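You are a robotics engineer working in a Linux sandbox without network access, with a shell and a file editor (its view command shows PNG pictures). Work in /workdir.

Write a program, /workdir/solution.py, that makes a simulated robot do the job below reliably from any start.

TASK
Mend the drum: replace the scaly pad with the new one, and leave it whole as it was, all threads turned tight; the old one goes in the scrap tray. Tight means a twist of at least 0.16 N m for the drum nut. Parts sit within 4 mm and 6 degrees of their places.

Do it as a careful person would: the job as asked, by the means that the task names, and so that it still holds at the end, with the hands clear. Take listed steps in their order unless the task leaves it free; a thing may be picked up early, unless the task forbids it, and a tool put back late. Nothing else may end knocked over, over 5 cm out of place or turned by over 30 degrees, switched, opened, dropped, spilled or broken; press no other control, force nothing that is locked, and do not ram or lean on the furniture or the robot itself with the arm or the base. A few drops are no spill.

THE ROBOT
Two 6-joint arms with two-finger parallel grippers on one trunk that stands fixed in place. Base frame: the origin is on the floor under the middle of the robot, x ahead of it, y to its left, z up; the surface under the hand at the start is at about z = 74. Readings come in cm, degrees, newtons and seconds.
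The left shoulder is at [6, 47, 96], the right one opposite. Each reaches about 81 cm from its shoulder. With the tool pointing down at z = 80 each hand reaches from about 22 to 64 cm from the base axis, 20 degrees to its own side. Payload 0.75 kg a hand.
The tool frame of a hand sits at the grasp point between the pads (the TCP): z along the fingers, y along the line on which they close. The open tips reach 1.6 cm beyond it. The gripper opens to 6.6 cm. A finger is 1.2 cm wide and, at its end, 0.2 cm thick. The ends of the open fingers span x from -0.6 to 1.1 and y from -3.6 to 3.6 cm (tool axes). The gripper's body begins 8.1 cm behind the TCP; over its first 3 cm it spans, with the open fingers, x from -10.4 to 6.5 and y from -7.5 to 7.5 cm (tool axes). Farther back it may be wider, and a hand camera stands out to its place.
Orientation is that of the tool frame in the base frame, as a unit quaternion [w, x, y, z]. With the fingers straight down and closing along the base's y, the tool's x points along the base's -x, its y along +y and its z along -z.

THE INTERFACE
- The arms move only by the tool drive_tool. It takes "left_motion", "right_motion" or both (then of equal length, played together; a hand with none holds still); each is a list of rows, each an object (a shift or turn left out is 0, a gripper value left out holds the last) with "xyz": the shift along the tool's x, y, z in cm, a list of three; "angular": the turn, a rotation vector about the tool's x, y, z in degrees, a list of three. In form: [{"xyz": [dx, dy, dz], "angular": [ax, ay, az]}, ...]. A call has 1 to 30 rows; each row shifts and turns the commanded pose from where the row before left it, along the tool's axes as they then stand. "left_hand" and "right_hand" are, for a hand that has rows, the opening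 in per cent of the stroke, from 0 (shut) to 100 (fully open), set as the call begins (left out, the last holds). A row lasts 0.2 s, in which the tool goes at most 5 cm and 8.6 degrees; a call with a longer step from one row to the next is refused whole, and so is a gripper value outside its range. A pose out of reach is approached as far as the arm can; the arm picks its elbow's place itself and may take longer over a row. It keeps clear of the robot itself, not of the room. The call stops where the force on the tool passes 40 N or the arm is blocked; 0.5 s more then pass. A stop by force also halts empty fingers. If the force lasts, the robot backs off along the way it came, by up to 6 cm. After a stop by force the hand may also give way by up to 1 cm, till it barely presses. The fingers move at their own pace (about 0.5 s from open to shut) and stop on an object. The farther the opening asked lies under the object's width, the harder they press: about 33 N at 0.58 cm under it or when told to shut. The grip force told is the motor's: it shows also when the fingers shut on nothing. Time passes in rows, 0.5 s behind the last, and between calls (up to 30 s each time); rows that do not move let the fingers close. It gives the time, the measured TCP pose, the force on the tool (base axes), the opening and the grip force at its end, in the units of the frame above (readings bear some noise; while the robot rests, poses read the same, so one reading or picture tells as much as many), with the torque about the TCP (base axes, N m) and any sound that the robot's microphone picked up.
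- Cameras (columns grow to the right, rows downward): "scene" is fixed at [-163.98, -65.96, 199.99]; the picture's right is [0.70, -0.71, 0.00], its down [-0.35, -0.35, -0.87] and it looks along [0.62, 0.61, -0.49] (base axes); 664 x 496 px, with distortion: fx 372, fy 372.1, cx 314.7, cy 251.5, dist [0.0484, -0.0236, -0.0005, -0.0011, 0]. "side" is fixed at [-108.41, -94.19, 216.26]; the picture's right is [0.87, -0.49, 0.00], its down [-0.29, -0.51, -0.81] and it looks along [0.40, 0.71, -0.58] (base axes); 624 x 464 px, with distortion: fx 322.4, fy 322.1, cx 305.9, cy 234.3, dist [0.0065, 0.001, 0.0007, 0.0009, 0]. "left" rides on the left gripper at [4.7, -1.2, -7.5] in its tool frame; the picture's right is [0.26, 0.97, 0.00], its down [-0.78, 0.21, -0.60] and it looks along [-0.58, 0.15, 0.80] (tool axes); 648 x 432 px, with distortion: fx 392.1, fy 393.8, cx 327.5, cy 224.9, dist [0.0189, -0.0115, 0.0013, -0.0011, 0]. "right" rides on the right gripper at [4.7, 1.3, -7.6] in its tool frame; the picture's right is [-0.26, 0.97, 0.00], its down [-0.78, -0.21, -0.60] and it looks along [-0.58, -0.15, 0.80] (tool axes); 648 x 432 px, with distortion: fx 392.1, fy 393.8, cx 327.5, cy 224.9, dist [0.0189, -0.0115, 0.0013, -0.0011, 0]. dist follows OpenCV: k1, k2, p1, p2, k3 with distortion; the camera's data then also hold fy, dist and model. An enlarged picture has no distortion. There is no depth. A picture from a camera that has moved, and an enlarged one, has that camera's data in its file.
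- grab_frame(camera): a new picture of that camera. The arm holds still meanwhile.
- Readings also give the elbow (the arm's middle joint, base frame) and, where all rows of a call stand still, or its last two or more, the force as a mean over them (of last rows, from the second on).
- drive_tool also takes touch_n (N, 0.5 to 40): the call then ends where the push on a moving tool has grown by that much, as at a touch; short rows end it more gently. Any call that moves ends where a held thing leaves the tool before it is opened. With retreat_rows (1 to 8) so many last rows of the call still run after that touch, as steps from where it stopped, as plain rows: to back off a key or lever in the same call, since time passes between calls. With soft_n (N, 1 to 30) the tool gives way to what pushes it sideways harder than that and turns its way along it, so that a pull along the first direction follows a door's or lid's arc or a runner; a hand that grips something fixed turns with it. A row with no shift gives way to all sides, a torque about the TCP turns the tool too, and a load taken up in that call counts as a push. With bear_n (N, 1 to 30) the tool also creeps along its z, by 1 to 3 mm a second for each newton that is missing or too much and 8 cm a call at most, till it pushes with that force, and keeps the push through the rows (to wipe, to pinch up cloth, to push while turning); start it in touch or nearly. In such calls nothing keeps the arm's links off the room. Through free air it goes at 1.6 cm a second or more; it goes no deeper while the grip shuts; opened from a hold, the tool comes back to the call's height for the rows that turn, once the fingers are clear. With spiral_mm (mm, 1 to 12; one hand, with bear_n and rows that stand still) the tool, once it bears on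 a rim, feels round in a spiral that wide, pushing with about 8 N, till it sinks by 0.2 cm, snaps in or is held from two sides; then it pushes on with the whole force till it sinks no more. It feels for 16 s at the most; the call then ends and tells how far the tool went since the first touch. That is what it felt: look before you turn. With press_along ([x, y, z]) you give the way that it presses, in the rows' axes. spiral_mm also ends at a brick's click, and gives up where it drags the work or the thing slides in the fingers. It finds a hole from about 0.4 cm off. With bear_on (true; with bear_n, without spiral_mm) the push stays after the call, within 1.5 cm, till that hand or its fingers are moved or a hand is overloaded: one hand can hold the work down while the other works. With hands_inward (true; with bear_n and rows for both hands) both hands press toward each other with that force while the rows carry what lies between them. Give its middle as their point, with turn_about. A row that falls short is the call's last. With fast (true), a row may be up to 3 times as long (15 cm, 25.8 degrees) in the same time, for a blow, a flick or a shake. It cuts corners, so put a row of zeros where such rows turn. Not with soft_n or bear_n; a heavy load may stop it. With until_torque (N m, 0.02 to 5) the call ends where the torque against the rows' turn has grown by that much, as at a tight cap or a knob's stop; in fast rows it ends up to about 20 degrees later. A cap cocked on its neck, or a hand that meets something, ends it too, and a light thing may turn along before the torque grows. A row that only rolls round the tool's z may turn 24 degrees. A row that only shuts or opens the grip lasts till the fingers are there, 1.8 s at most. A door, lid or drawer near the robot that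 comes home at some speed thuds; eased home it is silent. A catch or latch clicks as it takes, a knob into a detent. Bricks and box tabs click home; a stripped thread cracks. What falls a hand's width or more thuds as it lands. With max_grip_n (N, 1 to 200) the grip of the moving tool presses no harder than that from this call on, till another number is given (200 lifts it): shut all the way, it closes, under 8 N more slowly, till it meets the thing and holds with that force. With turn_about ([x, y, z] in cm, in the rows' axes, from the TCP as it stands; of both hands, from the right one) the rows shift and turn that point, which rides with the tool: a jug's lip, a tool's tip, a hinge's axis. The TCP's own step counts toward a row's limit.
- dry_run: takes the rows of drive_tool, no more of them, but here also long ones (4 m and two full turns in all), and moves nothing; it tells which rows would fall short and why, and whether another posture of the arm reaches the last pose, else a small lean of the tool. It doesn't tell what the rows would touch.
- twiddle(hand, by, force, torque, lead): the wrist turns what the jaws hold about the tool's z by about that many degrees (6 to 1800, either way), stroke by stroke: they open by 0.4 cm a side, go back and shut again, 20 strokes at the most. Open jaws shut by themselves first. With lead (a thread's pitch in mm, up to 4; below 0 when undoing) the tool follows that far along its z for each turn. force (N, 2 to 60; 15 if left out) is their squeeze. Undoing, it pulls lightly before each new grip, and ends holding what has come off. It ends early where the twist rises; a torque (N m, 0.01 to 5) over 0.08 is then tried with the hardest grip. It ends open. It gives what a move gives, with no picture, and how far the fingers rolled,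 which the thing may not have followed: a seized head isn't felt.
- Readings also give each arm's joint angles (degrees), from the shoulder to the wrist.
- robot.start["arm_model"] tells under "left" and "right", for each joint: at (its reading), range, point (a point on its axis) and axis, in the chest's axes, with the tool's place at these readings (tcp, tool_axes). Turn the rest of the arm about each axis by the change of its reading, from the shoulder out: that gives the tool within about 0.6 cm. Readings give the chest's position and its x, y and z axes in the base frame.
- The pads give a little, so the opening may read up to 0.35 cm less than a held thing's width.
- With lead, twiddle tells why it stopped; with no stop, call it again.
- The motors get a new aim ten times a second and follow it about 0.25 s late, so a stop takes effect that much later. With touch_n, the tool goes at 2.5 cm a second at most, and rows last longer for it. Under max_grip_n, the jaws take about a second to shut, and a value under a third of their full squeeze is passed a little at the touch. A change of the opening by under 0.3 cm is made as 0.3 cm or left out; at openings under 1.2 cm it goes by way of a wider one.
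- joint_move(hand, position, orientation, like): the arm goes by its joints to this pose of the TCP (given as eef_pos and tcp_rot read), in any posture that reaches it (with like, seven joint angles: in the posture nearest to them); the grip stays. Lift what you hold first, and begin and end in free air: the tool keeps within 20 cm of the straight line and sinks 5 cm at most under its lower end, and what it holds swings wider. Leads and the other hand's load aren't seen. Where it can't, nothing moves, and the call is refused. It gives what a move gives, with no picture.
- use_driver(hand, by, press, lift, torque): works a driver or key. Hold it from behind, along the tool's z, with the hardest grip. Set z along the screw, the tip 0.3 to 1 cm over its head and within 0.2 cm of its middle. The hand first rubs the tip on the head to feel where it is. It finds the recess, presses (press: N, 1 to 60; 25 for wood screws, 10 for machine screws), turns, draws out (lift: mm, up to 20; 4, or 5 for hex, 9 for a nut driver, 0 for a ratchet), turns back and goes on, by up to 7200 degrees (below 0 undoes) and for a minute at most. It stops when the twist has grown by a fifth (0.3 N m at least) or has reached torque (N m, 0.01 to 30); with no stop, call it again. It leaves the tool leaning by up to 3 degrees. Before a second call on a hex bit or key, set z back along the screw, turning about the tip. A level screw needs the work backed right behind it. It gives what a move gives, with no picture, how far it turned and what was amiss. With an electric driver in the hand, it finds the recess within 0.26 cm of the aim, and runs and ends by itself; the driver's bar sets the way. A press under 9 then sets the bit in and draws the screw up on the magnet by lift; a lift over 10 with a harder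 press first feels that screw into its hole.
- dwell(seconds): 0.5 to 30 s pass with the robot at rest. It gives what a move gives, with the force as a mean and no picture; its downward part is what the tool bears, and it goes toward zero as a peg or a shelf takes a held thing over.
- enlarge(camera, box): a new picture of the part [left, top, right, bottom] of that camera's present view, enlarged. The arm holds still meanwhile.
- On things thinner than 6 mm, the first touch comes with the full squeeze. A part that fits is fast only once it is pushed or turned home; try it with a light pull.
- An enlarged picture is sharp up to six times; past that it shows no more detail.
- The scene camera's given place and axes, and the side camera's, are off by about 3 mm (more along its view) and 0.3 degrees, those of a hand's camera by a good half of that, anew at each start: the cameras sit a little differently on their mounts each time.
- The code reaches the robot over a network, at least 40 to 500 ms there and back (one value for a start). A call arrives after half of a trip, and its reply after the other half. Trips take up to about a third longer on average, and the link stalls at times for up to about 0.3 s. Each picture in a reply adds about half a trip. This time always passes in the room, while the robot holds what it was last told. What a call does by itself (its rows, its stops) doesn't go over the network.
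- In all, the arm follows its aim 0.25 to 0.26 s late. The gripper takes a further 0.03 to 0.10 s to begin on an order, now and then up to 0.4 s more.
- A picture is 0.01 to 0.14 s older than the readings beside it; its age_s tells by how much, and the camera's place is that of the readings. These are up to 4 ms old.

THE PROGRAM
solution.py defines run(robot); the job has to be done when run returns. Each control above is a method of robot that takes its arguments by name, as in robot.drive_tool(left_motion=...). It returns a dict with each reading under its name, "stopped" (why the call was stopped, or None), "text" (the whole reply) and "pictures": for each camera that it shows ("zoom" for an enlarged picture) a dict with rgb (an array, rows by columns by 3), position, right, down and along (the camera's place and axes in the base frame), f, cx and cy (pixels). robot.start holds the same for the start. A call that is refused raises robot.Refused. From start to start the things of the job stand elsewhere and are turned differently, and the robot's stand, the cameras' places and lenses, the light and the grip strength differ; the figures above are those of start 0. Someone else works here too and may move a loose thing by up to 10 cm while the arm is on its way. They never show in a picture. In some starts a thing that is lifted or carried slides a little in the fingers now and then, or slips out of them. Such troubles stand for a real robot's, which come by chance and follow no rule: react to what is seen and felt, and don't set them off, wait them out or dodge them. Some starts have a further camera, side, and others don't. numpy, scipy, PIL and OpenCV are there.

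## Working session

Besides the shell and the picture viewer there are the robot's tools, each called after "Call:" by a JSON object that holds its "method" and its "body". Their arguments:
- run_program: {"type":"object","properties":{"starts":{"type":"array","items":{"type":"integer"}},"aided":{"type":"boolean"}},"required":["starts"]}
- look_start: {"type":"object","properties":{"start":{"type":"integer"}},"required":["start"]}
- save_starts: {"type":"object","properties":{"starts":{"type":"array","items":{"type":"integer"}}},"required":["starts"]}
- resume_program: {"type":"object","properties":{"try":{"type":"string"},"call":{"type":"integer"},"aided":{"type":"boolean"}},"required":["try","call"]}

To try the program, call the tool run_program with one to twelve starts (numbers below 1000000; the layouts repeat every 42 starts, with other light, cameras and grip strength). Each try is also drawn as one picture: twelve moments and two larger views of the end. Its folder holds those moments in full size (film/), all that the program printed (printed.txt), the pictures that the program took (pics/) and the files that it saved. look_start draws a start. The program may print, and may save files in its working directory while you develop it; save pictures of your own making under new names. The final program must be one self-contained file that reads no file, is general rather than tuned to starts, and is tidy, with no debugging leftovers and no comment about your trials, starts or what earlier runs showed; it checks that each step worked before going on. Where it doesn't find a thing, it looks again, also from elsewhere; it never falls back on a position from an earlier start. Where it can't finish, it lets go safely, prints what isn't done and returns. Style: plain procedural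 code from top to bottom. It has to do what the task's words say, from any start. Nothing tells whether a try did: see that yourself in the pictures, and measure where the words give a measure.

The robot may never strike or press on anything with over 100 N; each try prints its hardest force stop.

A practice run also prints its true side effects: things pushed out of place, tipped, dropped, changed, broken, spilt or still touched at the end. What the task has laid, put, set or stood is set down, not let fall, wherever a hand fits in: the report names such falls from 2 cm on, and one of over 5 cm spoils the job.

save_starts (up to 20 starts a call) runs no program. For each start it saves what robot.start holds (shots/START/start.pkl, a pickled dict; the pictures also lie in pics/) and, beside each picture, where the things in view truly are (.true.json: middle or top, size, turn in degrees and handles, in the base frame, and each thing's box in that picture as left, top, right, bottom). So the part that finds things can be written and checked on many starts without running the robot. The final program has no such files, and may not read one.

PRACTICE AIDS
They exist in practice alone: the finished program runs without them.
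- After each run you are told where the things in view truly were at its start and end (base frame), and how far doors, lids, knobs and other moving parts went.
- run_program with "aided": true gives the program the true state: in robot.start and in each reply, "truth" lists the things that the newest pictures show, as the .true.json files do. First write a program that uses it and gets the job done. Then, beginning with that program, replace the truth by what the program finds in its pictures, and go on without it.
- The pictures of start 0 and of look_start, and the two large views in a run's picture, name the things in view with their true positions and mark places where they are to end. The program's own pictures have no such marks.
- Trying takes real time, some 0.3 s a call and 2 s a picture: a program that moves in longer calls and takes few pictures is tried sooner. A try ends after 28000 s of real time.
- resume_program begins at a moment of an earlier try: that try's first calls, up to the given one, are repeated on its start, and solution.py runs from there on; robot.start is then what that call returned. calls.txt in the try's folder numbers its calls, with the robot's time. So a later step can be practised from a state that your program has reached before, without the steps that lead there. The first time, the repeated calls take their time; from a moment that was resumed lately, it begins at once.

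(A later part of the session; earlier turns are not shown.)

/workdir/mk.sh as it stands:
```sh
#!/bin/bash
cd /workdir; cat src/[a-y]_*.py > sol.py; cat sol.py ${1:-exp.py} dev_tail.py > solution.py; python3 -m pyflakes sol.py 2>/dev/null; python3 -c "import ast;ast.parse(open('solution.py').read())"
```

```bash
cd /workdir && cat src/g_fallen.py src/h_fasten.py src/i_pads.py src/j_job.py
```

```text
# ---------------------------------------------------------------- parts that have fallen

def length(part):
    return part.solids[-1][2]


def blobs(view, part, centre, radius):
    """Places on the level plane through centre where something of the part's size and colour stands out."""
    size = part.face[0]
    places, colours, free = plan(view, centre, radius + 3 * size, size / 5)
    inner = cv2.GaussianBlur(colours, (0, 0), 3)
    contrast = np.log((inner + 4) / (cv2.medianBlur(np.uint8(colours), 27) + 4.))
    contrast = contrast.min(2) if part is BUSH else np.linalg.norm(contrast - contrast.mean(2, keepdims=True), axis=2)
    score = contrast * np.exp(-.5 * ((tint(inner) - part.tint) ** 2).sum(2) / .3 ** 2)
    score *= free & (np.linalg.norm(places - centre, axis=2) < radius)
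    peaks = (score == cv2.dilate(score, np.ones((11, 11)))) & (score > max(.03, .4 * score.max()))
    return places[peaks][np.argsort(-score[peaks])[:3]]


def examine(arm, part, middle):
    """Look closely at a blob from three sides. Gives the part's foot and axes, or None if it isn't that."""
    views = []
    for swing in (0, -35, 35):
        views.append(view_from(arm, middle, 0, 15, swing))
        seen = blobs(views[-1], part, middle, 2.5)
        if not len(seen):
            return None
        middle = views[-1].blob = seen[0]
    ways = [(UPRIGHT, length(part) / 2)] + [(turn([180, 0, 0]), length(part) / 2)] * (part is not COLLAR)
    ways += [(turn([0, 0, yaw]) @ turn([0, 90, 0]), part.face[0]) for yaw in range(0, 360, 30)]
    best, most = None, 0
    for floor in (TABLE, BOARD):
        for rot, height in ways:
            fits = []
            for view in views:
                centre = view.eye + (view.blob - view.eye) * (floor + height - view.eye[2]) / (view.blob - view.eye)[2]
                fits.append(fit([view], part, centre - length(part) / 2 * rot[:, 2], rot, ON_TABLE, (14, 9, 6, 4, 3, 2)))
                rot = fits[-1].rot
            merit = sum(found.merit for found in fits)
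            if merit > most and np.mean([found.support for found in fits]) > FAIR:
                best, most = fits[0], merit
    return best


def hunt(arm, part):
    """Search ever farther round the place where a part fell."""
    if part is WHEEL:
        return search(arm, part, at_height(part.place, TABLE), 13)
    for shift in ROUND_ABOUT[[0, 1, 2, 3, 4, 8, 9, 10, 11]]:
        gaze = at_height(part.place + 11 * shift, TABLE + 1)
        for middle in blobs(view_from(arm, gaze, -10, 36), part, gaze, 16):
            found = examine(arm, part, middle)
            if found:
                return found
    raise Trouble('the %s was not found' % part.name)


def turn_over(arm, part, found):
    """Tip a part that lies on its side or head toward upright, and set it down on a free place."""
    axis = found.rot[:, 2]
    middle = found.p + length(part) / 2 * axis
    lying = abs(axis[2]) < .5
    top = np.degrees(np.arctan2(axis[1], axis[0])) if lying else bearing(arm, middle) + 90
    choose_places(arm, [part], 8)
    go_over(arm, at_height(middle, TABLE + 16), pointing(bearing(arm, middle), 0), opening=part.width + 2)
    ways = [(top + back, last - sense * total, last) for total in (70 if lying else 88, 55 * lying)
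            for back, sense, last in ((0, 1, 46), (180, -1, -42))] + [(top, 0, 0), (top + 180, 0, 0)]
    for (yaw, first, last), side in ((way, side) for way in ways for side in (90, -90)):
        take, leave = pointing(yaw, first), pointing(bearing(arm, part.home) + side, last)
        poses = [(middle + 8 * UP, take), (middle + 2.5 * UP - take @ PINCH, take), (middle + 9 * UP, take),
                 (middle + 9 * UP, pointing(yaw, 0)), (part.home + 10 * UP, pointing(bearing(arm, part.home), 0)),
                 (part.home + 10 * UP, leave), (part.home + (part.face[0] + 1.5) * UP - leave @ PINCH, leave)]
        if can_go(arm, poses):
            break
    else:
        raise Trouble('the %s lies where it cannot be turned over' % part.name)
    for p, rot in poses[:2]:
        reach(arm, p, rot, 1.5)
    found = refit(look(arm), part, found.p, found.rot, ON_TABLE, ROUND_ABOUT[1:5] * .5)
    if found:
        middle = found.p + length(part) / 2 * found.rot[:, 2]
        settle(arm, middle + .15 * UP * (not lying) - take @ PINCH, take, .1, .12, 8)
        close_on(arm, part, middle)
        for p, rot in poses[2:]:
            reach(arm, p, rot, 1.5)
        dive(arm, 3.)
        let_go(arm)
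    go_up(arm, 5)
    reach(arm, pose(arm)[0], pointing(bearing(arm, pose(arm)[0]), 0))


# ---------------------------------------------------------------- bush and nut

def hold_down(arm):
    """Press on the wheel with the shut fingers, from the side."""
    yaw = bearing(arm, arm.drum) + 25 * arm.side
    p, rot = arm.drum + 3.5 * UP - 4.9 * heading(yaw), pointing(yaw, 69)
    go_over(arm, p - 9 * heading(yaw) + 3 * UP, rot, opening=0)
    reach(arm, p, rot, 1.5)
    settle(arm, p, rot, .25, .4, 3)
    if dive(arm, 2., 2 * TOUCH):
        raise Trouble('the second hand missed the wheel')


def withdraw(arm):
    ease(arm, .5)
    p, rot = pose(arm)
    reach(arm, p - 10 * rot[:, 2], rot)
    rest(arm)


def pull_bush(arm):
    """Pull the bush off its pin while the other hand keeps the drum in its nest."""
    foot = on_axle(arm, BUSH.seat)
    try:
        hold_down(arm.mate)
        hover(arm, BUSH, foot, working(arm, foot))
        pinch(arm, BUSH, foot, UPRIGHT, working(arm, foot))
        link.heard = ''
        for _ in range(14):
            heave(arm, .5)
            if 'pop' in link.heard or held_foot(arm)[2] > foot[2] + 1:
                break
        lift_off(arm)
    finally:
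        withdraw(arm.mate)


def press_home(arm):
    """Push the bush down till it snaps in."""
    for _ in range(20):
        if 'snap' in link.heard:
            return
        if load(arm) > 6 * TOUCH:
            break
        heave(arm, -.4)
    raise Trouble('the bush does not snap in')


def roll(arm, angle, lead=0., per_row=24, **options):
    """Turn the hand clockwise about its own axis, and follow a thread of that lead."""
    count = int(abs(angle) / per_row) + 1
    return drive(arm, [{'xyz': [0, 0, lead * angle / 360 / count], 'angular': [0, 0, angle / count]}] * count, **options)


def wound(arm):
    """How far the wrist is turned clockwise."""
    return -arm.side * joints(arm)[5]


def twist(arm):
    """The torque (N m) against a clockwise turn."""
    return -pose(arm)[1][:, 2] @ link.now[arm.name + '_wrist_torque']


def nut_rise(arm):
    """How far the nut stands above its seat, seen at a slant."""
    for swing in (0, 20, -20):
        view = view_from(arm, on_axle(arm, NUT.seat + 1), 15, 17, swing)
        wheel = locate(view, WHEEL, arm.drum, 2, ON_DRUM, stack([], [COLLAR, NUT]))
        if wheel:
            seat = wheel.p + (NUT.seat - WHEEL.seat) * wheel.rot[:, 2]
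            fits = [fit([view], NUT, seat + up * UP, wheel.rot, ON_AXLE, (5, 3, 2)) for up in np.arange(0, 1, .2)]
            nut = max(fits, key=lambda found: found.merit)
            if nut.support > FAIR and has_colour(view, NUT, nut.p):
                return nut.p[2] - seat[2]
    raise Trouble('the nut is not seen on the axle')


def over_nut(arm, up):
    reach(arm, on_axle(arm, NUT.seat + up + 3.6), working(arm, arm.drum), 1.5, opening=NUT.width + 1.6)
    reach(arm, on_axle(arm, NUT.seat + up + 2.), pointing(bearing(arm, arm.drum), 0), 1.)


def grip_nut(arm, up, angle):
    """Grip the nut from straight above, with the wrist wound to the given angle."""
    roll(arm, angle - wound(arm))
    rot = pose(arm)[1]
    rot = turn(np.degrees(np.cross(rot[:, 2], -UP))) @ rot
    settle(arm, on_axle(arm, NUT.seat + up + 1.7), rot, .12, .2, 6)
    close_on(arm, NUT, on_axle(arm, NUT.seat + up))


def leave_nut(arm):
    roll(arm, -wound(arm))
    reach(arm, on_axle(arm, PIN_TOP + 3), working(arm, arm.drum), 1.5)


def unscrew(arm):
    """Turn the nut till it rests on the end of the thread."""
    up = nut_rise(arm)
    for _ in range(3):
        over_nut(arm, up)
        for _ in range(max(2, int(np.ceil((NUT_RUN - up) / THREAD * 360 / 300 + 1.8)))):
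            grip_nut(arm, up, 150)
            roll(arm, -300, THREAD)
            open_on(arm, 1.6)
            up = min(up + THREAD * 300 / 360, NUT_RUN)
        leave_nut(arm)
        up = nut_rise(arm)
        if up > NUT_RUN - .2:
            return
    raise Trouble('the nut does not come up the thread')


def turn_tight(arm, idle):
    """Turn the gripped nut on in small steps while it resists. True once it has taken the twist asked for."""
    firm = 0
    for _ in range(10):
        extra = twist(arm) - idle
        firm += extra > TIGHT
        if firm == 3 or firm == 2 and extra > TIGHT + .08:
            return True
        if extra < .04 or wound(arm) > 160:
            break
        roll(arm, 4, THREAD)
    return firm > 1


def run_down(arm, up):
    """Turn the nut down its thread, stroke by stroke. True once it is tight."""
    idle = [.07]
    for _ in range(12):
        grip_nut(arm, up, -150)
        for _ in range(20):
            fast, before = up > 2.5 * THREAD, wound(arm)
            done = roll(arm, min(135 - before, 100 if fast else 15), THREAD, 24 if fast else 15, until_torque=.2)
            up -= THREAD * (wound(arm) - before) / 360
            if twist(arm) > np.median(idle) + .07 and turn_tight(arm, np.median(idle)):
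                open_on(arm, 1.6)
                return True
            idle.append(twist(arm))
            if not done or wound(arm) > 120:
                break
        open_on(arm, 1.6)
    return False


def tighten(arm):
    if not see_on_axle(arm, NUT):
        raise Trouble('the nut is not on the axle')
    up = nut_rise(arm)
    over_nut(arm, up)
    tight = run_down(arm, up)
    leave_nut(arm)
    if not tight:
        raise Trouble('the nut does not get tight')
    if nut_rise(arm) > .3:
        raise Trouble('the nut jams above its seat')


# ---------------------------------------------------------------- the pads

def pad_grip(arm):
    """From a pad's foot to the tool that pinches its wall, and the tool's axes: the same on the whole way."""
    yaw = bearing(arm, arm.drum)
    for _ in range(3):
        wall = 5.15 * heading(yaw + 90 * arm.side)
        yaw = bearing(arm, arm.drum + wall)
    for pitch in range(30, 61, 3):
        rot = pointing(yaw, pitch)
        offset = at_height(wall - rot @ [.05, 0, .6], 10.45 + heading(pitch) @ [1.6, .9, 0])
        if stretch(arm, at_height(arm.drum, PIN_TOP + 2) + offset, rot) < 58.3:
            break
    return offset, rot


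def see_pad(arm, pad, foot, radius):
    """Measure a standing pad, from nearly straight above."""
    for _ in range(4):
        found = search(arm, pad, foot, radius, play=ON_DRUM)
        if np.linalg.norm((found.p - foot)[:2]) < 2:
            return found.p
        foot = found.p
    raise Trouble('the %s does not stay put' % pad.name)


def pinch_pad(arm, pad, force):
    """Find a pad and take it by its wall."""
    offset, rot = pad_grip(arm)
    for _ in range(4):
        pad.place = see_pad(arm, pad, pad.place, 13)
        go_over(arm, pad.place + offset + 3 * UP, rot, opening=3.3)
        settle(arm, pad.place + offset + 2.6 * UP, rot, .2, .5, 3)
        if not refit(look(arm), pad, pad.place, UPRIGHT, ON_TABLE, []):
            continue
        reach(arm, pad.place + offset + .3 * UP, rot, 1.)
        settle(arm, pad.place + offset, rot, .1, .15, 6)
        p, axes = pose(arm)
        width = grip(arm, 0, force)
        arm.holds = SimpleNamespace(part=pad, p=axes.T @ (pad.place - p), rot=axes.T, least=.5)
        if 1.3 < width < 2.15:
            return offset, rot
        leave_pad(arm)
    raise Trouble('the %s could not be gripped' % pad.name)


def leave_pad(arm):
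    ease(arm)
    arm.holds.part.place, arm.holds = held_foot(arm), None
    grip(arm, 3.3)
    p, rot = pose(arm)
    reach(arm, p + 4 * UP - 1.5 * rot[:, 2], rot, 1.)
    reach(arm, at_height(p - 4 * rot[:, 2], max(p[2] + 8, PIN_TOP + 4)), rot)


def put_pad_back(arm):
    dive(arm, 3)
    leave_pad(arm)


def scrap_pad(arm):
    tray = find_tray(arm)
    offset, rot = pinch_pad(arm, OLD_PAD, 10)
    slide(arm, OLD_PAD.place + offset + 10.5 * UP, rot)
    reach(arm, at_height(OLD_PAD.place, PIN_TOP + 2) + offset, rot, 1.5)
    reach(arm, at_height(tray, PIN_TOP + 2) + offset, rot, 2.)
    reach(arm, tray + offset + 4.5 * UP, rot, 2.)
    settle(arm, tray + offset + 1.2 * UP, rot, .3, .4, 4)
    dive(arm, 2.5)
    leave_pad(arm)
    OLD_PAD.place = see_pad(arm, OLD_PAD, tray, 4)


def fit_pad(arm):
    offset, rot = pinch_pad(arm, PAD, 3)
    reach(arm, PAD.place + offset + 3 * UP, rot, 1.)
    reach(arm, at_height(PAD.place, PIN_TOP + 2) + offset, rot, 2.)
    reach(arm, on_axle(arm, PIN_TOP + 2) + offset, rot, 2.)
    reach(arm, on_axle(arm, PAD.seat + 11.5) + offset, rot, 1.5)
    settle(arm, on_axle(arm, PAD.seat + 10.5) + offset, rot, .1, .3, 8)
    look(arm)
    slide(arm, on_axle(arm, PAD.seat + .6) + offset, rot)
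    dive(arm, 1.5)
    leave_pad(arm)
    PAD.place = see_pad(arm, PAD, on_axle(arm, PAD.seat), 4)


# ---------------------------------------------------------------- the job

def fetch(arm, part):
    """Get a part into the hand, from the axle or from wherever else it is."""
    wheel = off_axle(arm, part.place) < 4 and see_on_axle(arm, part)
    if not wheel:
        pick_up(arm, part)
        return
    part.fallen = False
    if part is BUSH:
        pull_bush(arm)
        return
    if part is NUT:
        unscrew(arm)
    foot = on_axle(arm, part.seat + NUT_RUN * (part is NUT))
    hover(arm, part, foot, working(arm, foot))
    pinch(arm, part, foot, wheel.rot, working(arm, foot))
    lift_off(arm)


def park(arm, part):
    """Take a part off the drum and stand it on the table."""
    fetch(arm, part)
    set_down(arm)


def mount(arm, part):
    """Put a part back on the drum."""
    fetch(arm, part)
    link.heard = ''
    put_on(arm, part.seat + NUT_RUN * (part is NUT))
    if part is BUSH:
        press_home(arm)
    let_go(arm)
    if not see_on_axle(arm, part):
        part.fallen = True
        raise Trouble('the %s is not on its seat' % part.name)


def free_hand(arm):
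    """Put down what the hand still holds, and rise clear."""
    if arm.holds and arm.holds.part in ORDER:
        foot = held_foot(arm)
        if off_axle(arm, foot) < 1 and foot[2] < PIN_TOP - arm.holds.part.mouth - .5:
            let_go(arm)
        else:
            go_up(arm, 3)
            set_down(arm)
    elif arm.holds:
        put_pad_back(arm)
    if link.now[arm.name + '_opening'] > .3:
        grip(arm, link.now[arm.name + '_opening'] + 1)
    p, rot = pose(arm)
    travel(arm, at_height(p, max(p[2], CARRY)), rot, 2.)


def persist(step, arm, *parts):
    """Do a step. Where it goes wrong, free the hand and begin it anew from what is then seen."""
    for tries_left in (3, 2, 1, 0):
        try:
            return step(arm, *parts)
        except Trouble as trouble:
            print('Mishap:', trouble)
            for _ in range(2):
                try:
                    free_hand(arm)
                    break
                except Trouble as further:
                    print('Mishap:', further)
            if not tries_left:
                raise


def prepare(left, right):
    for arm in (left, right):
        if not calibrate_camera(arm, link.robot.start['pictures'][arm.name]):
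            raise Trouble('the fingers are not seen')
    for arm in (left, right):
        rest(arm)
    calibrate([left, right], left)
    PAD.place = search(left, PAD, at_height(left.drum + [0, 25, 0], BOARD), 22).p
    rest(left)
    calibrate([left, right], right)
    rest(right)
    worker = min((left, right), key=lambda arm: np.linalg.norm(arm.drum - arm.shoulder))
    for part in ORDER + [OLD_PAD]:
        part.place = on_axle(worker, part.seat)
    choose_places(worker, [WHEEL, NUT, COLLAR, BUSH])
    return worker


def run(robot):
    link.robot, link.now = robot, robot.start
    left, right = new_arm('left', robot.start), new_arm('right', robot.start)
    left.mate, right.mate = right, left
    for part in ORDER + [PAD, OLD_PAD]:
        part.fallen = False
    try:
        worker = prepare(left, right)
        for part in ORDER[::-1]:
            persist(park, worker, part)
        rest(worker)
        persist(scrap_pad, right)
        rest(right)
        persist(fit_pad, left)
        rest(left)
        for part in ORDER:
            persist(mount, worker, part)
            if part is NUT:
                persist(tighten, worker)
        rest(worker)
    except Trouble as trouble:
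        print('Not done:', trouble)
```

```bash
cd /workdir && cat dev_tail.py exp.py ed.py state.py nt.sh ev.py show.py; ls runs | tail -30
```

```text
# ======== development wrapper ========
import pickle, time, functools, os
np.set_printoptions(precision=2, suppress=True, linewidth=200)
class Log:
    def __init__(s, robot):
        s.robot = robot; s.n = 0; s.start = robot.start; s.Refused = robot.Refused; s.truth = {}
        s.f = open('log.pkl', 'wb'); s.put(0, 'start', {}, robot.start)
    def put(s, n, name, k, r):
        d = dict(r)
        if 'pictures' in d:
            d['pictures'] = {c: dict(p, rgb=cv2.imencode('.png', p['rgb'])[1]) for c, p in d['pictures'].items()}
        if name == 'grab_frame' and hasattr(link, 'arms'):
            d['arms'] = {a.name: dict(offset=a.offset, eye=getattr(a, 'eye', None), drum=a.drum, drum_axes=a.drum_axes, holds=a.holds and dict(vars(a.holds), part=a.holds.part.name)) for a in link.arms}
        d['where'] = list(STACK)
        pickle.dump((n, name, k, d), s.f); s.f.flush()
        for t in r.get('truth') or []: s.truth[t['name']] = t
    def __getattr__(s, name):
        f = getattr(s.robot, name)
        def g(**k):
            s.n += 1
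            r = f(**k); s.put(s.n, name, k, r)
            ex = [l for l in r['text'].split('\n') if l.startswith(('heard', 'stopped')) or 'out of reach' in l]
            if ex: note('!!', [e[:170] for e in ex])
            return r
        return g
STACK = []
NOTES = open('notes.txt', 'w')
def short(x):
    if isinstance(x, SimpleNamespace):
        if hasattr(x, 'support'): return '<%s t%s seen %.2f sup %.2f>' % (x.p, np.round(np.degrees(x.rot[:2, 2]), 1), x.seen, x.support)
        return getattr(x, 'name', '_')
    if isinstance(x, (list, tuple)): return '[' + ','.join(short(y) for y in x) + ']'
    if isinstance(x, np.ndarray) and x.size > 6: return 'M'
    if isinstance(x, (float, np.floating)): return '%.2f' % x
    return str(x)
def note(*a):
    NOTES.write('%4d %6.1f %s%s\n' % (link.robot.n, link.now['clock'], ' ' * len(STACK), ' '.join(x if isinstance(x, str) else short(x) if not isinstance(x, list) else str(x) for x in a))); NOTES.flush()
def trace(name, enter=False, after=None):
    f = globals()[name]
    @functools.wraps(f)
    def g(*a, **k):
        if enter: note('>', name, short(a))
        STACK.append(name); n0 = link.robot.n
        try: r = f(*a, **k)
        except Trouble as e:
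            STACK.pop(); note('x', name, repr(e)); raise
        STACK.pop(); note(name, '' if enter else short(a), '->', short(r), '(%d)' % (link.robot.n - n0), after(r, *a) if after else '')
        return r
    globals()[name] = g
def tru(name):
    t = link.robot.truth.get(name)
    return '%s %s t%s' % (name, t['centre'], t['tilt']) if t else ''
def miss(r, arm, p, rot, *a):
    P, R = pose(arm); return 'miss %s %s' % (P - p, np.round(turn_vector(R @ rot.T), 1))
for n in TRACE_ENTER:
    if n in globals(): trace(n, True)
trace('locate', after=lambda r, v, part, *a: tru(part.name)); trace('refit', after=lambda r, v, part, *a: tru(getattr(part, 'name', '')))
trace('roll', after=lambda r, arm, *a: 'j5 %.0f twist %.2f load %.1f %s' % (wound(arm), twist(arm), load(arm), pose(arm)[0])); trace('see_held', after=lambda r, arm, *a: '%s %s' % (arm.holds.p, np.round(np.degrees(arm.holds.rot[:2, 2]), 1)))
trace('settle', after=miss); trace('travel', after=miss); trace('grip', after=lambda r, arm, *a: link.now[arm.name + '_grip_force'])
trace('dive', after=lambda r, arm, *a: '%s load %.1f' % (pose(arm)[0], load(arm))); trace('ease', after=lambda r, arm, *a: '%s load %.1f' % (pose(arm)[0], load(arm)))
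trace('fit_offsets', after=lambda r, arms: ' '.join('%s %s' % (a.offset, a.drum) for a in arms) + ' maxres %.1f' % abs(r[6 * len(arms):]).max())
_run = globals().get('run'); _new_arm = new_arm
def new_arm(*a):
    arm = _new_arm(*a); link.arms = [x for x in getattr(link, 'arms', []) if x.name != arm.name] + [arm]; return arm
def run(robot):
    log = Log(robot); link.robot = log; link.now = robot.start; t = time.process_time()
    try: (globals().get('experiment') or _run)(log)
    finally: print('calls', log.n, 'clock', link.now['clock'], 'cpu %.0f' % (time.process_time() - t))
TRACE_ENTER = ['calibrate', 'choose_places', 'seek', 'find_tray', 'nut_rise', 'see_on_axle', 'pinch', 'lift_off', 'set_down', 'pick_up', 'thread_on', 'put_on', 'hold_down', 'pull_bush', 'unscrew', 'tighten', 'press_home', 'pinch_pad', 'scrap_pad', 'fit_pad', 'hover', 'turn_tight', 'let_go', 'slide', 'park', 'mount', 'free_hand', 'hunt', 'examine', 'turn_over', 'see_pad']
def sub(f,a,b,cnt=1):
    f='/workdir/src/'+f; s=open(f).read(); assert a in s,(f,a); open(f,'w').write(s.replace(a,b,cnt))
def between(f,a,b,new):
    f='/workdir/src/'+f; s=open(f).read(); i=s.index(a); j=s.index(b,i) if b else len(s); open(f,'w').write(s[:i]+new+s[j:])
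"""state.py RUN CALL : prints python source that restores the arms' calibration as of that call"""
import sys
from lib import *
d,c='runs/'+sys.argv[1],int(sys.argv[2]); L=readlog(d); st=L[0][3]; A=boot(st); arms=None
for n,name,k,r in L:
    if n<=c and r.get('arms'): arms=r['arms']
print('def restore(robot):\n    link.robot, link.now = robot, robot.start; out = []')
for h in('left','right'):
    a=arms[h]; model={'arm_model':st['arm_model'],'chest position':st['chest position']}
    print('    arm = new_arm(%r, %r)'%(h,model))
    for key,v in (('offset',a['offset']),('drum',a['drum']),('eye',A[h].eye),('eye_axes',A[h].eye_axes)): print('    arm.%s = np.array(%r)'%(key,np.array(v).tolist()))
    print('    out.append(arm)')
print('    return out')
#!/bin/bash
# nt.sh DIR(run_start, e.g. 030_start1) from to [all]
f=$(ls -d runs/$1 2>/dev/null || ls -d runs/$1* | head -1)/notes.txt
awk -v a=$2 -v b=$3 '$1>=a && $1<=b' $f | sed -E -e 's/\[1,1,0.50,2,2,10\]/D/; s/\[1,1,0.30,1,1,10\]/T/; s/(refit \[_,[^,]*,\[[^]]*\]).* ->/\1 ->/; s/  */ /g; s/\[ /[/g; s/ \(0\)//; s/,M//' | if [ -z "$4" ]; then grep -v " travel .*True\| > \|let_go\| grip .*,[1-9]\| settle .*True\| roll "; else cat; fi | cut -c1-170
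"""events: things that jump while not held; parts that move in the hand"""
import sys,glob
from lib import *
for d in sorted(sum([glob.glob('runs/'+a+'*') for a in sys.argv[1:]],[])):
    L=readlog(d); st=L[0][3]
    if 'arm_model' not in st or st['clock']>0: continue
    A={h:new_arm(h,st) for h in('left','right')}; last={}; k0=0
    for n,name,k,r in L:
        for h,a in (r.get('arms') or {}).items(): A[h].offset=a['offset']
        if 'left_eef_pos' not in r or n<25: continue
        link.now=r; H={h:pose(A[h])+(r[h+'_opening'],r[h+'_grip_force']) for h in A}; W=r['where']
        for t in r.get('truth') or []:
            if 'centre' not in t: continue
            c=np.array(t['centre']); nm=t['name']
            h=min(H,key=lambda h:np.linalg.norm(H[h][0]-c)); p,rot,o,f=H[h]; dist=np.linalg.norm(p-c); e=rot.T@(c-p); pad='pad' in nm
            held=f>(.25 if pad else 10) and .5<o<3.1 and dist<(10 if pad else 2.9) and nm not in('drum cage','scrap tray','drum kit board') and abs(e[1])<(9 if pad else .8)
            if held and not pad: held=abs(o-PARTS[nm].width)<.3
            if held and pad: held=any('pad' in w for w in W)
            if nm in last and k0<12:
                n0,c0,held0,dist0,e0,o0,t0=last[nm]; msg=None
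                if not held and not held0 and np.linalg.norm(c-c0)>1.2 and (n-n0<3 or abs(c[2]-c0[2])<.3): msg=('JUMP',nm,n0,'->',n,c0,c,'tilt',t['tilt'],'tcp dist %.1f -> %.1f'%(dist0,np.linalg.norm(p-c0)),W[-2:])
                if held0 and not held and n-n0<3 and o<o0-.3: msg=('DROP',nm,n,c0,c,'tilt',t['tilt'],W[-3:],r['stopped'])
                if held and held0 and n-n0<3 and 'roll' not in W and np.linalg.norm(e-e0)>(1.2 if pad else .25+.02*np.linalg.norm(c-c0)): msg=('SLIDE',nm,n,np.round(e-e0,2),'tilt',t0,t['tilt'],W[-3:])
                if msg: print(d[5:],*msg); k0+=1
            last[nm]=(n,c,held,dist,e,o,t['tilt'])
        if r['stopped'] and 'left the tool' in r['stopped']: print(d[5:],'LEFT',n,W[-3:])
import sys
from dev import *
P=logpics(sys.argv[1]); cols=int(sys.argv[2]); sc=float(sys.argv[3])
ks=[k for k in P if isinstance(k,int)]
if len(sys.argv)>4:
    sel=[]
    for a in sys.argv[4:]:
        if '-' in a: lo,hi=map(int,a.split('-')); sel+=[k for k in ks if lo<=k<=hi]
        else: sel.append(int(a))
    ks=sel
sheet([dec(P[k])['rgb'] for k in ks],[f"{k} {P[k]['cam']}" for k in ks],cols,sc); print(ks)
030_start6
031_start4
032_start10
032_start11
032_start12
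032_start13
032_start14
032_start7
032_start8
032_start9
033_start11
034_start10
034_start11
034_start12
034_start13
034_start14
034_start7
034_start8
035_start10
035_start11
035_start15
035_start16
035_start17
035_start18
035_start19
035_start20
035_start21
035_start22
035_start7
035_start8
```

```bash
cd /workdir && ./mk.sh && cat lib.py | head -80 && ./nt.sh 035_start19 250 310
```

```text
import sys, pickle, json
from dev import readlog, sheet, plot, Image
import glob
for f in sorted(glob.glob('/workdir/src/[a-y]_*.py')): exec(compile(open(f).read(), f, 'exec'))
np.set_printoptions(precision=2, suppress=True, linewidth=200)
def decode(p):
    p=dict(p)
    if p['rgb'].ndim<3: p['rgb']=cv2.imdecode(p['rgb'],1)
    return p
def boot(start):
    link.now=start; A={}
    for h in ('left','right'):
        A[h]=new_arm(h,start); A[h].ok=calibrate_camera(A[h],decode(start['pictures'][h]))
    return A
def frames(d):
    last=None; out={}
    for n,name,k,r in readlog(d):
        if 'left_eef_pos' in r: last=r
        if name=='grab_frame' and k['camera'] in ('left','right'): out[n]=(k['camera'],r['pictures'][k['camera']],last,{t['name']:t for t in r.get('truth',[])})
    return out
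def vw(A,fr):
    link.now=fr[2]; return view_of(A[fr[0]],decode(fr[1]))
def overlay(view,items,s=1):
    im=np.clip((view.image/16)**2,0,255); im=255*(im/255)**.75
    im[view.covered>0]=im[view.covered>0]*.7+[25,0,25]; im=cv2.resize(im.astype(np.uint8),None,fx=s,fy=s,interpolation=cv2.INTER_CUBIC)
    for shape,f in items:
        if f is None: continue
        P,T=outline(shape,np.linalg.solve(f.rot,view.eye-f.p)); P=f.p+P@f.rot.T; T=T@f.rot.T; uv=project(view,P); d,cl,_=find_edges(view,P,T,2)
        for (u,v),dd,c in zip(uv,d,cl):
            if 0<=u<648 and 0<=v<432 and not view.covered[int(v),int(u)]: cv2.circle(im,(int((u+.5)*s),int((v+.5)*s)),1,(0,255,0) if abs(dd)<1 and c>2.5 else (255,0,0),-1)
    return im
def tiles(ims,labels,cols,scale=1,out='tmp/m.png'):
    T=[]
    for im,l in zip(ims,labels):
        t=cv2.resize(im,None,fx=scale,fy=scale,interpolation=cv2.INTER_AREA); cv2.putText(t,str(l),(4,14),0,.5,(255,255,0),1); T.append(t)
    while len(T)%cols: T.append(T[0]*0)
    Image.fromarray(np.vstack([np.hstack(T[i:i+cols]) for i in range(0,len(T),cols)])).save(out)

def bundle(items,build,x0,sig,names,iters=3,play=(3,3,5)):
    """items: (view,key,fitresult); build(x,key)->shape. Linearised bundle with free poses."""
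    x=np.array(x0,float)
    for it in range(iters):
        H=np.diag(1/np.array(sig)**2); g=H@(np.array(x0)-x); rr=[]
        for k,(v,key,f) in enumerate(items):
            sh=build(x,key); f2=fit([v],sh,f.p,getattr(f,'rot0',f.rot),play,(4,3,2,2)); f.p,f.rot,f.support=f2.p,f2.rot,f2.support
            e=np.linalg.solve(f.rot,v.eye-f.p); P,T=outline(sh,e); W=f.p+P@f.rot.T
            keep=sample(v.covered,project(v,W)[None],cv2.INTER_NEAREST)[0]==0; P=P[keep];T=T[keep];W=W[keep]
            d,cl,rate=find_edges(v,W,T@f.rot.T,2); Jp=np.hstack([rate,np.radians(np.cross(W-f.p,rate))])
            # parameter derivatives through matching of rims
            def prims(s): return np.array(list(s.rings)+[(0,0,r,z) for r,a,b in s.solids for z in (a,b)],float)
            Q=prims(sh); rad=np.hypot(P[:,None,0]-Q[None,:,0],P[:,None,1]-Q[None,:,1]); side=T[:,2]>.5
            cost=abs(rad-Q[None,:,2])*10+np.where(side[:,None],.01,1)*abs(P[:,None,2]-Q[None,:,3]); j=cost.argmin(1)
            out=np.c_[(P[:,:2]-Q[j,:2])/Q[j,2:3],0*d]; Jx=[]
            for i in range(len(x)):
                y=x.copy(); y[i]+=1e-3; D=(prims(build(y,key))-Q)[j]/1e-3
                dP=np.c_[D[:,:2],D[:,3]]+out*D[:,2:3]; Jx.append(((dP@f.rot.T)*rate).sum(1))
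            Jx=np.array(Jx).T; w=np.clip((cl-2)/3,0,1)/(1+(d/.6)**2)
            A=Jp.T@(w[:,None]*Jp)+np.diag(.6/np.array(play)**2); B=Jp.T@(w[:,None]*Jx); S=np.linalg.solve(A,B)
            H+=Jx.T@(w[:,None]*Jx)-B.T@S; g+=Jx.T@(w*d)-S.T@(Jp.T@(w*d)); rr.append(np.median(abs(d[w>.2])))
        x+=np.linalg.solve(H,g); sd=np.sqrt(np.diag(np.linalg.inv(H)))
        print('res %.3f sup %.2f'%(np.mean(rr),np.mean([f.support for _,_,f in items])),' '.join('%s=%.3f(%.3f)'%t for t in zip(names,x,sd)))
    return x
PARTS={p.name:p for p in (WHEEL,COLLAR,NUT,BUSH,PAD,OLD_PAD)}
def shots(d,s=None):
    """yields n, arm, view, record, truth for every hand picture of a run"""
    L=readlog(d); st=L[0][3]
    if 'arm_model' not in st or 'left' not in st.get('pictures',{}) or st['clock']>0: st=pickle.load(open('shots/%s/start.pkl'%d.split('start')[1],'rb'))
    A=boot(st); last=L[0][3]
    for n,name,k,r in L:
        if 'left_eef_pos' in r: last=r
        if name=='grab_frame' and k['camera'] in A:
            for h,a in r['arms'].items(): A[h].offset=a['offset']; A[h].drum=a['drum']; A[h].holds=a['holds'] and SimpleNamespace(**dict(a['holds'],part=PARTS[a['holds']['part']]))
            link.now=last; arm=A[k['camera']]
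            yield n,arm,view_of(arm,decode(r['pictures'][k['camera']])),r,{t['name']:t for t in r.get('truth',[])}
def crop(view,items,centre,half=70,s=3.5):
    im=overlay(view,items,s); u=(project(view,centre)+.5)*s; h=int(half*s)
    im=np.pad(im,((h,h),(h,h),(0,0))); u=np.clip(u,0,[648*s-1,432*s-1]).astype(int); return im[u[1]:u[1]+2*h,u[0]:u[0]+2*h].copy()
 252 355.5 ease [left] -> None (4) [49.18 56.43 77.25] load -0.9
 254 358.2 set_down -> None (17) 
 254 358.2 park -> None (33) 
 258 364.3 find_tray -> [41.94 -22.22 75.6 ] (2) 
 260 366.6 locate [_,scaly pad,[42. 4.37 77.42],13,D,None] -> <[42.01 4.28 77.35] t[-0.1 0.1] seen 1.00 sup 0.90> scaly pad [41.5, 4.0, 83.4] t0
 260 366.6 seek -> <[42.01 4.28 77.35] t[-0.1 0.1] seen 1.00 sup 0.90> (2) 
 260 366.6 see_pad -> [42.01 4.28 77.35] (2) 
 264 371.4 refit [_,scaly pad,[42.01 4.28 77.35] -> None scaly pad [41.5, 4.0, 83.4] t0
 267 375.1 locate [_,scaly pad,[42.01 4.28 77.35],13,D,None] -> <[42.03 4.39 77.36] t[-0.1 0.1] seen 1.00 sup 0.88> scaly pad [41.5, 4.0, 83.4] t0
 267 375.1 seek -> <[42.03 4.39 77.36] t[-0.1 0.1] seen 1.00 sup 0.88> (3) 
 267 375.1 see_pad -> [42.03 4.39 77.36] (3) 
 270 378.7 refit [_,scaly pad,[42.03 4.39 77.36] -> None scaly pad [41.5, 4.0, 83.4] t0
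 273 382.2 locate [_,scaly pad,[42.03 4.39 77.36],13,D,None] -> <[42.06 4.36 77.35] t[-0.1 0.1] seen 1.00 sup 0.90> scaly pad [41.5, 4.0, 83.4] t0
 273 382.2 seek -> <[42.06 4.36 77.35] t[-0.1 0.1] seen 1.00 sup 0.90> (3) 
 273 382.2 see_pad -> [42.06 4.36 77.35] (3) 
 277 387.1 refit [_,scaly pad,[42.06 4.36 77.35] -> None scaly pad [41.5, 4.0, 83.4] t0
 280 390.6 locate [_,scaly pad,[42.06 4.36 77.35],13,D,None] -> <[42.05 4.38 77.39] t[-0.1 0. ] seen 1.00 sup 0.87> scaly pad [41.5, 4.0, 83.4] t0
 280 390.6 seek -> <[42.05 4.38 77.39] t[-0.1 0. ] seen 1.00 sup 0.87> (3) 
 280 390.6 see_pad -> [42.05 4.38 77.39] (3) 
 283 394.0 refit [_,scaly pad,[42.05 4.38 77.39] -> None scaly pad [41.5, 4.0, 83.4] t0
 283 394.0 x pinch_pad Trouble('the scaly pad could not be gripped')
 283 394.0 x scrap_pad Trouble('the scaly pad could not be gripped')
 285 397.3 free_hand -> None (2) 
 287 399.9 find_tray -> [42.04 -22.24 75.6 ] (2) 
 289 402.1 locate [_,scaly pad,[42.05 4.38 77.39],13,D,None] -> <[42.06 4.32 77.37] t[-0.1 0.1] seen 1.00 sup 0.90> scaly pad [41.5, 4.0, 83.4] t0
 289 402.1 seek -> <[42.06 4.32 77.37] t[-0.1 0.1] seen 1.00 sup 0.90> (2) 
 289 402.1 see_pad -> [42.06 4.32 77.37] (2) 
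 292 405.7 refit [_,scaly pad,[42.06 4.32 77.37] -> None scaly pad [41.5, 4.0, 83.4] t0
 295 409.3 locate [_,scaly pad,[42.06 4.32 77.37],13,D,None] -> <[42.09 4.37 77.37] t[-0.2 0.1] seen 1.00 sup 0.90> scaly pad [41.5, 4.0, 83.4] t0
 295 409.3 seek -> <[42.09 4.37 77.37] t[-0.2 0.1] seen 1.00 sup 0.90> (3) 
 295 409.3 see_pad -> [42.09 4.37 77.37] (3) 
 298 412.9 refit [_,scaly pad,[42.09 4.37 77.37] -> None scaly pad [41.5, 4.0, 83.4] t0
 301 416.4 locate [_,scaly pad,[42.09 4.37 77.37],13,D,None] -> <[42.11 4.39 77.36] t[-0.2 0.1] seen 1.00 sup 0.90> scaly pad [41.5, 4.0, 83.4] t0
 301 416.4 seek -> <[42.11 4.39 77.36] t[-0.2 0.1] seen 1.00 sup 0.90> (3) 
 301 416.4 see_pad -> [42.11 4.39 77.36] (3) 
 304 419.9 refit [_,scaly pad,[42.11 4.39 77.36] -> <[42.44 4.82 77.36] t[-1.6 -1.3] seen 0.23 sup 0.55> scaly pad [41.5, 4.0, 83.4] t0
 307 425.0 pinch_pad -> [[3.74 -3.55 12.26]] (20) 
```

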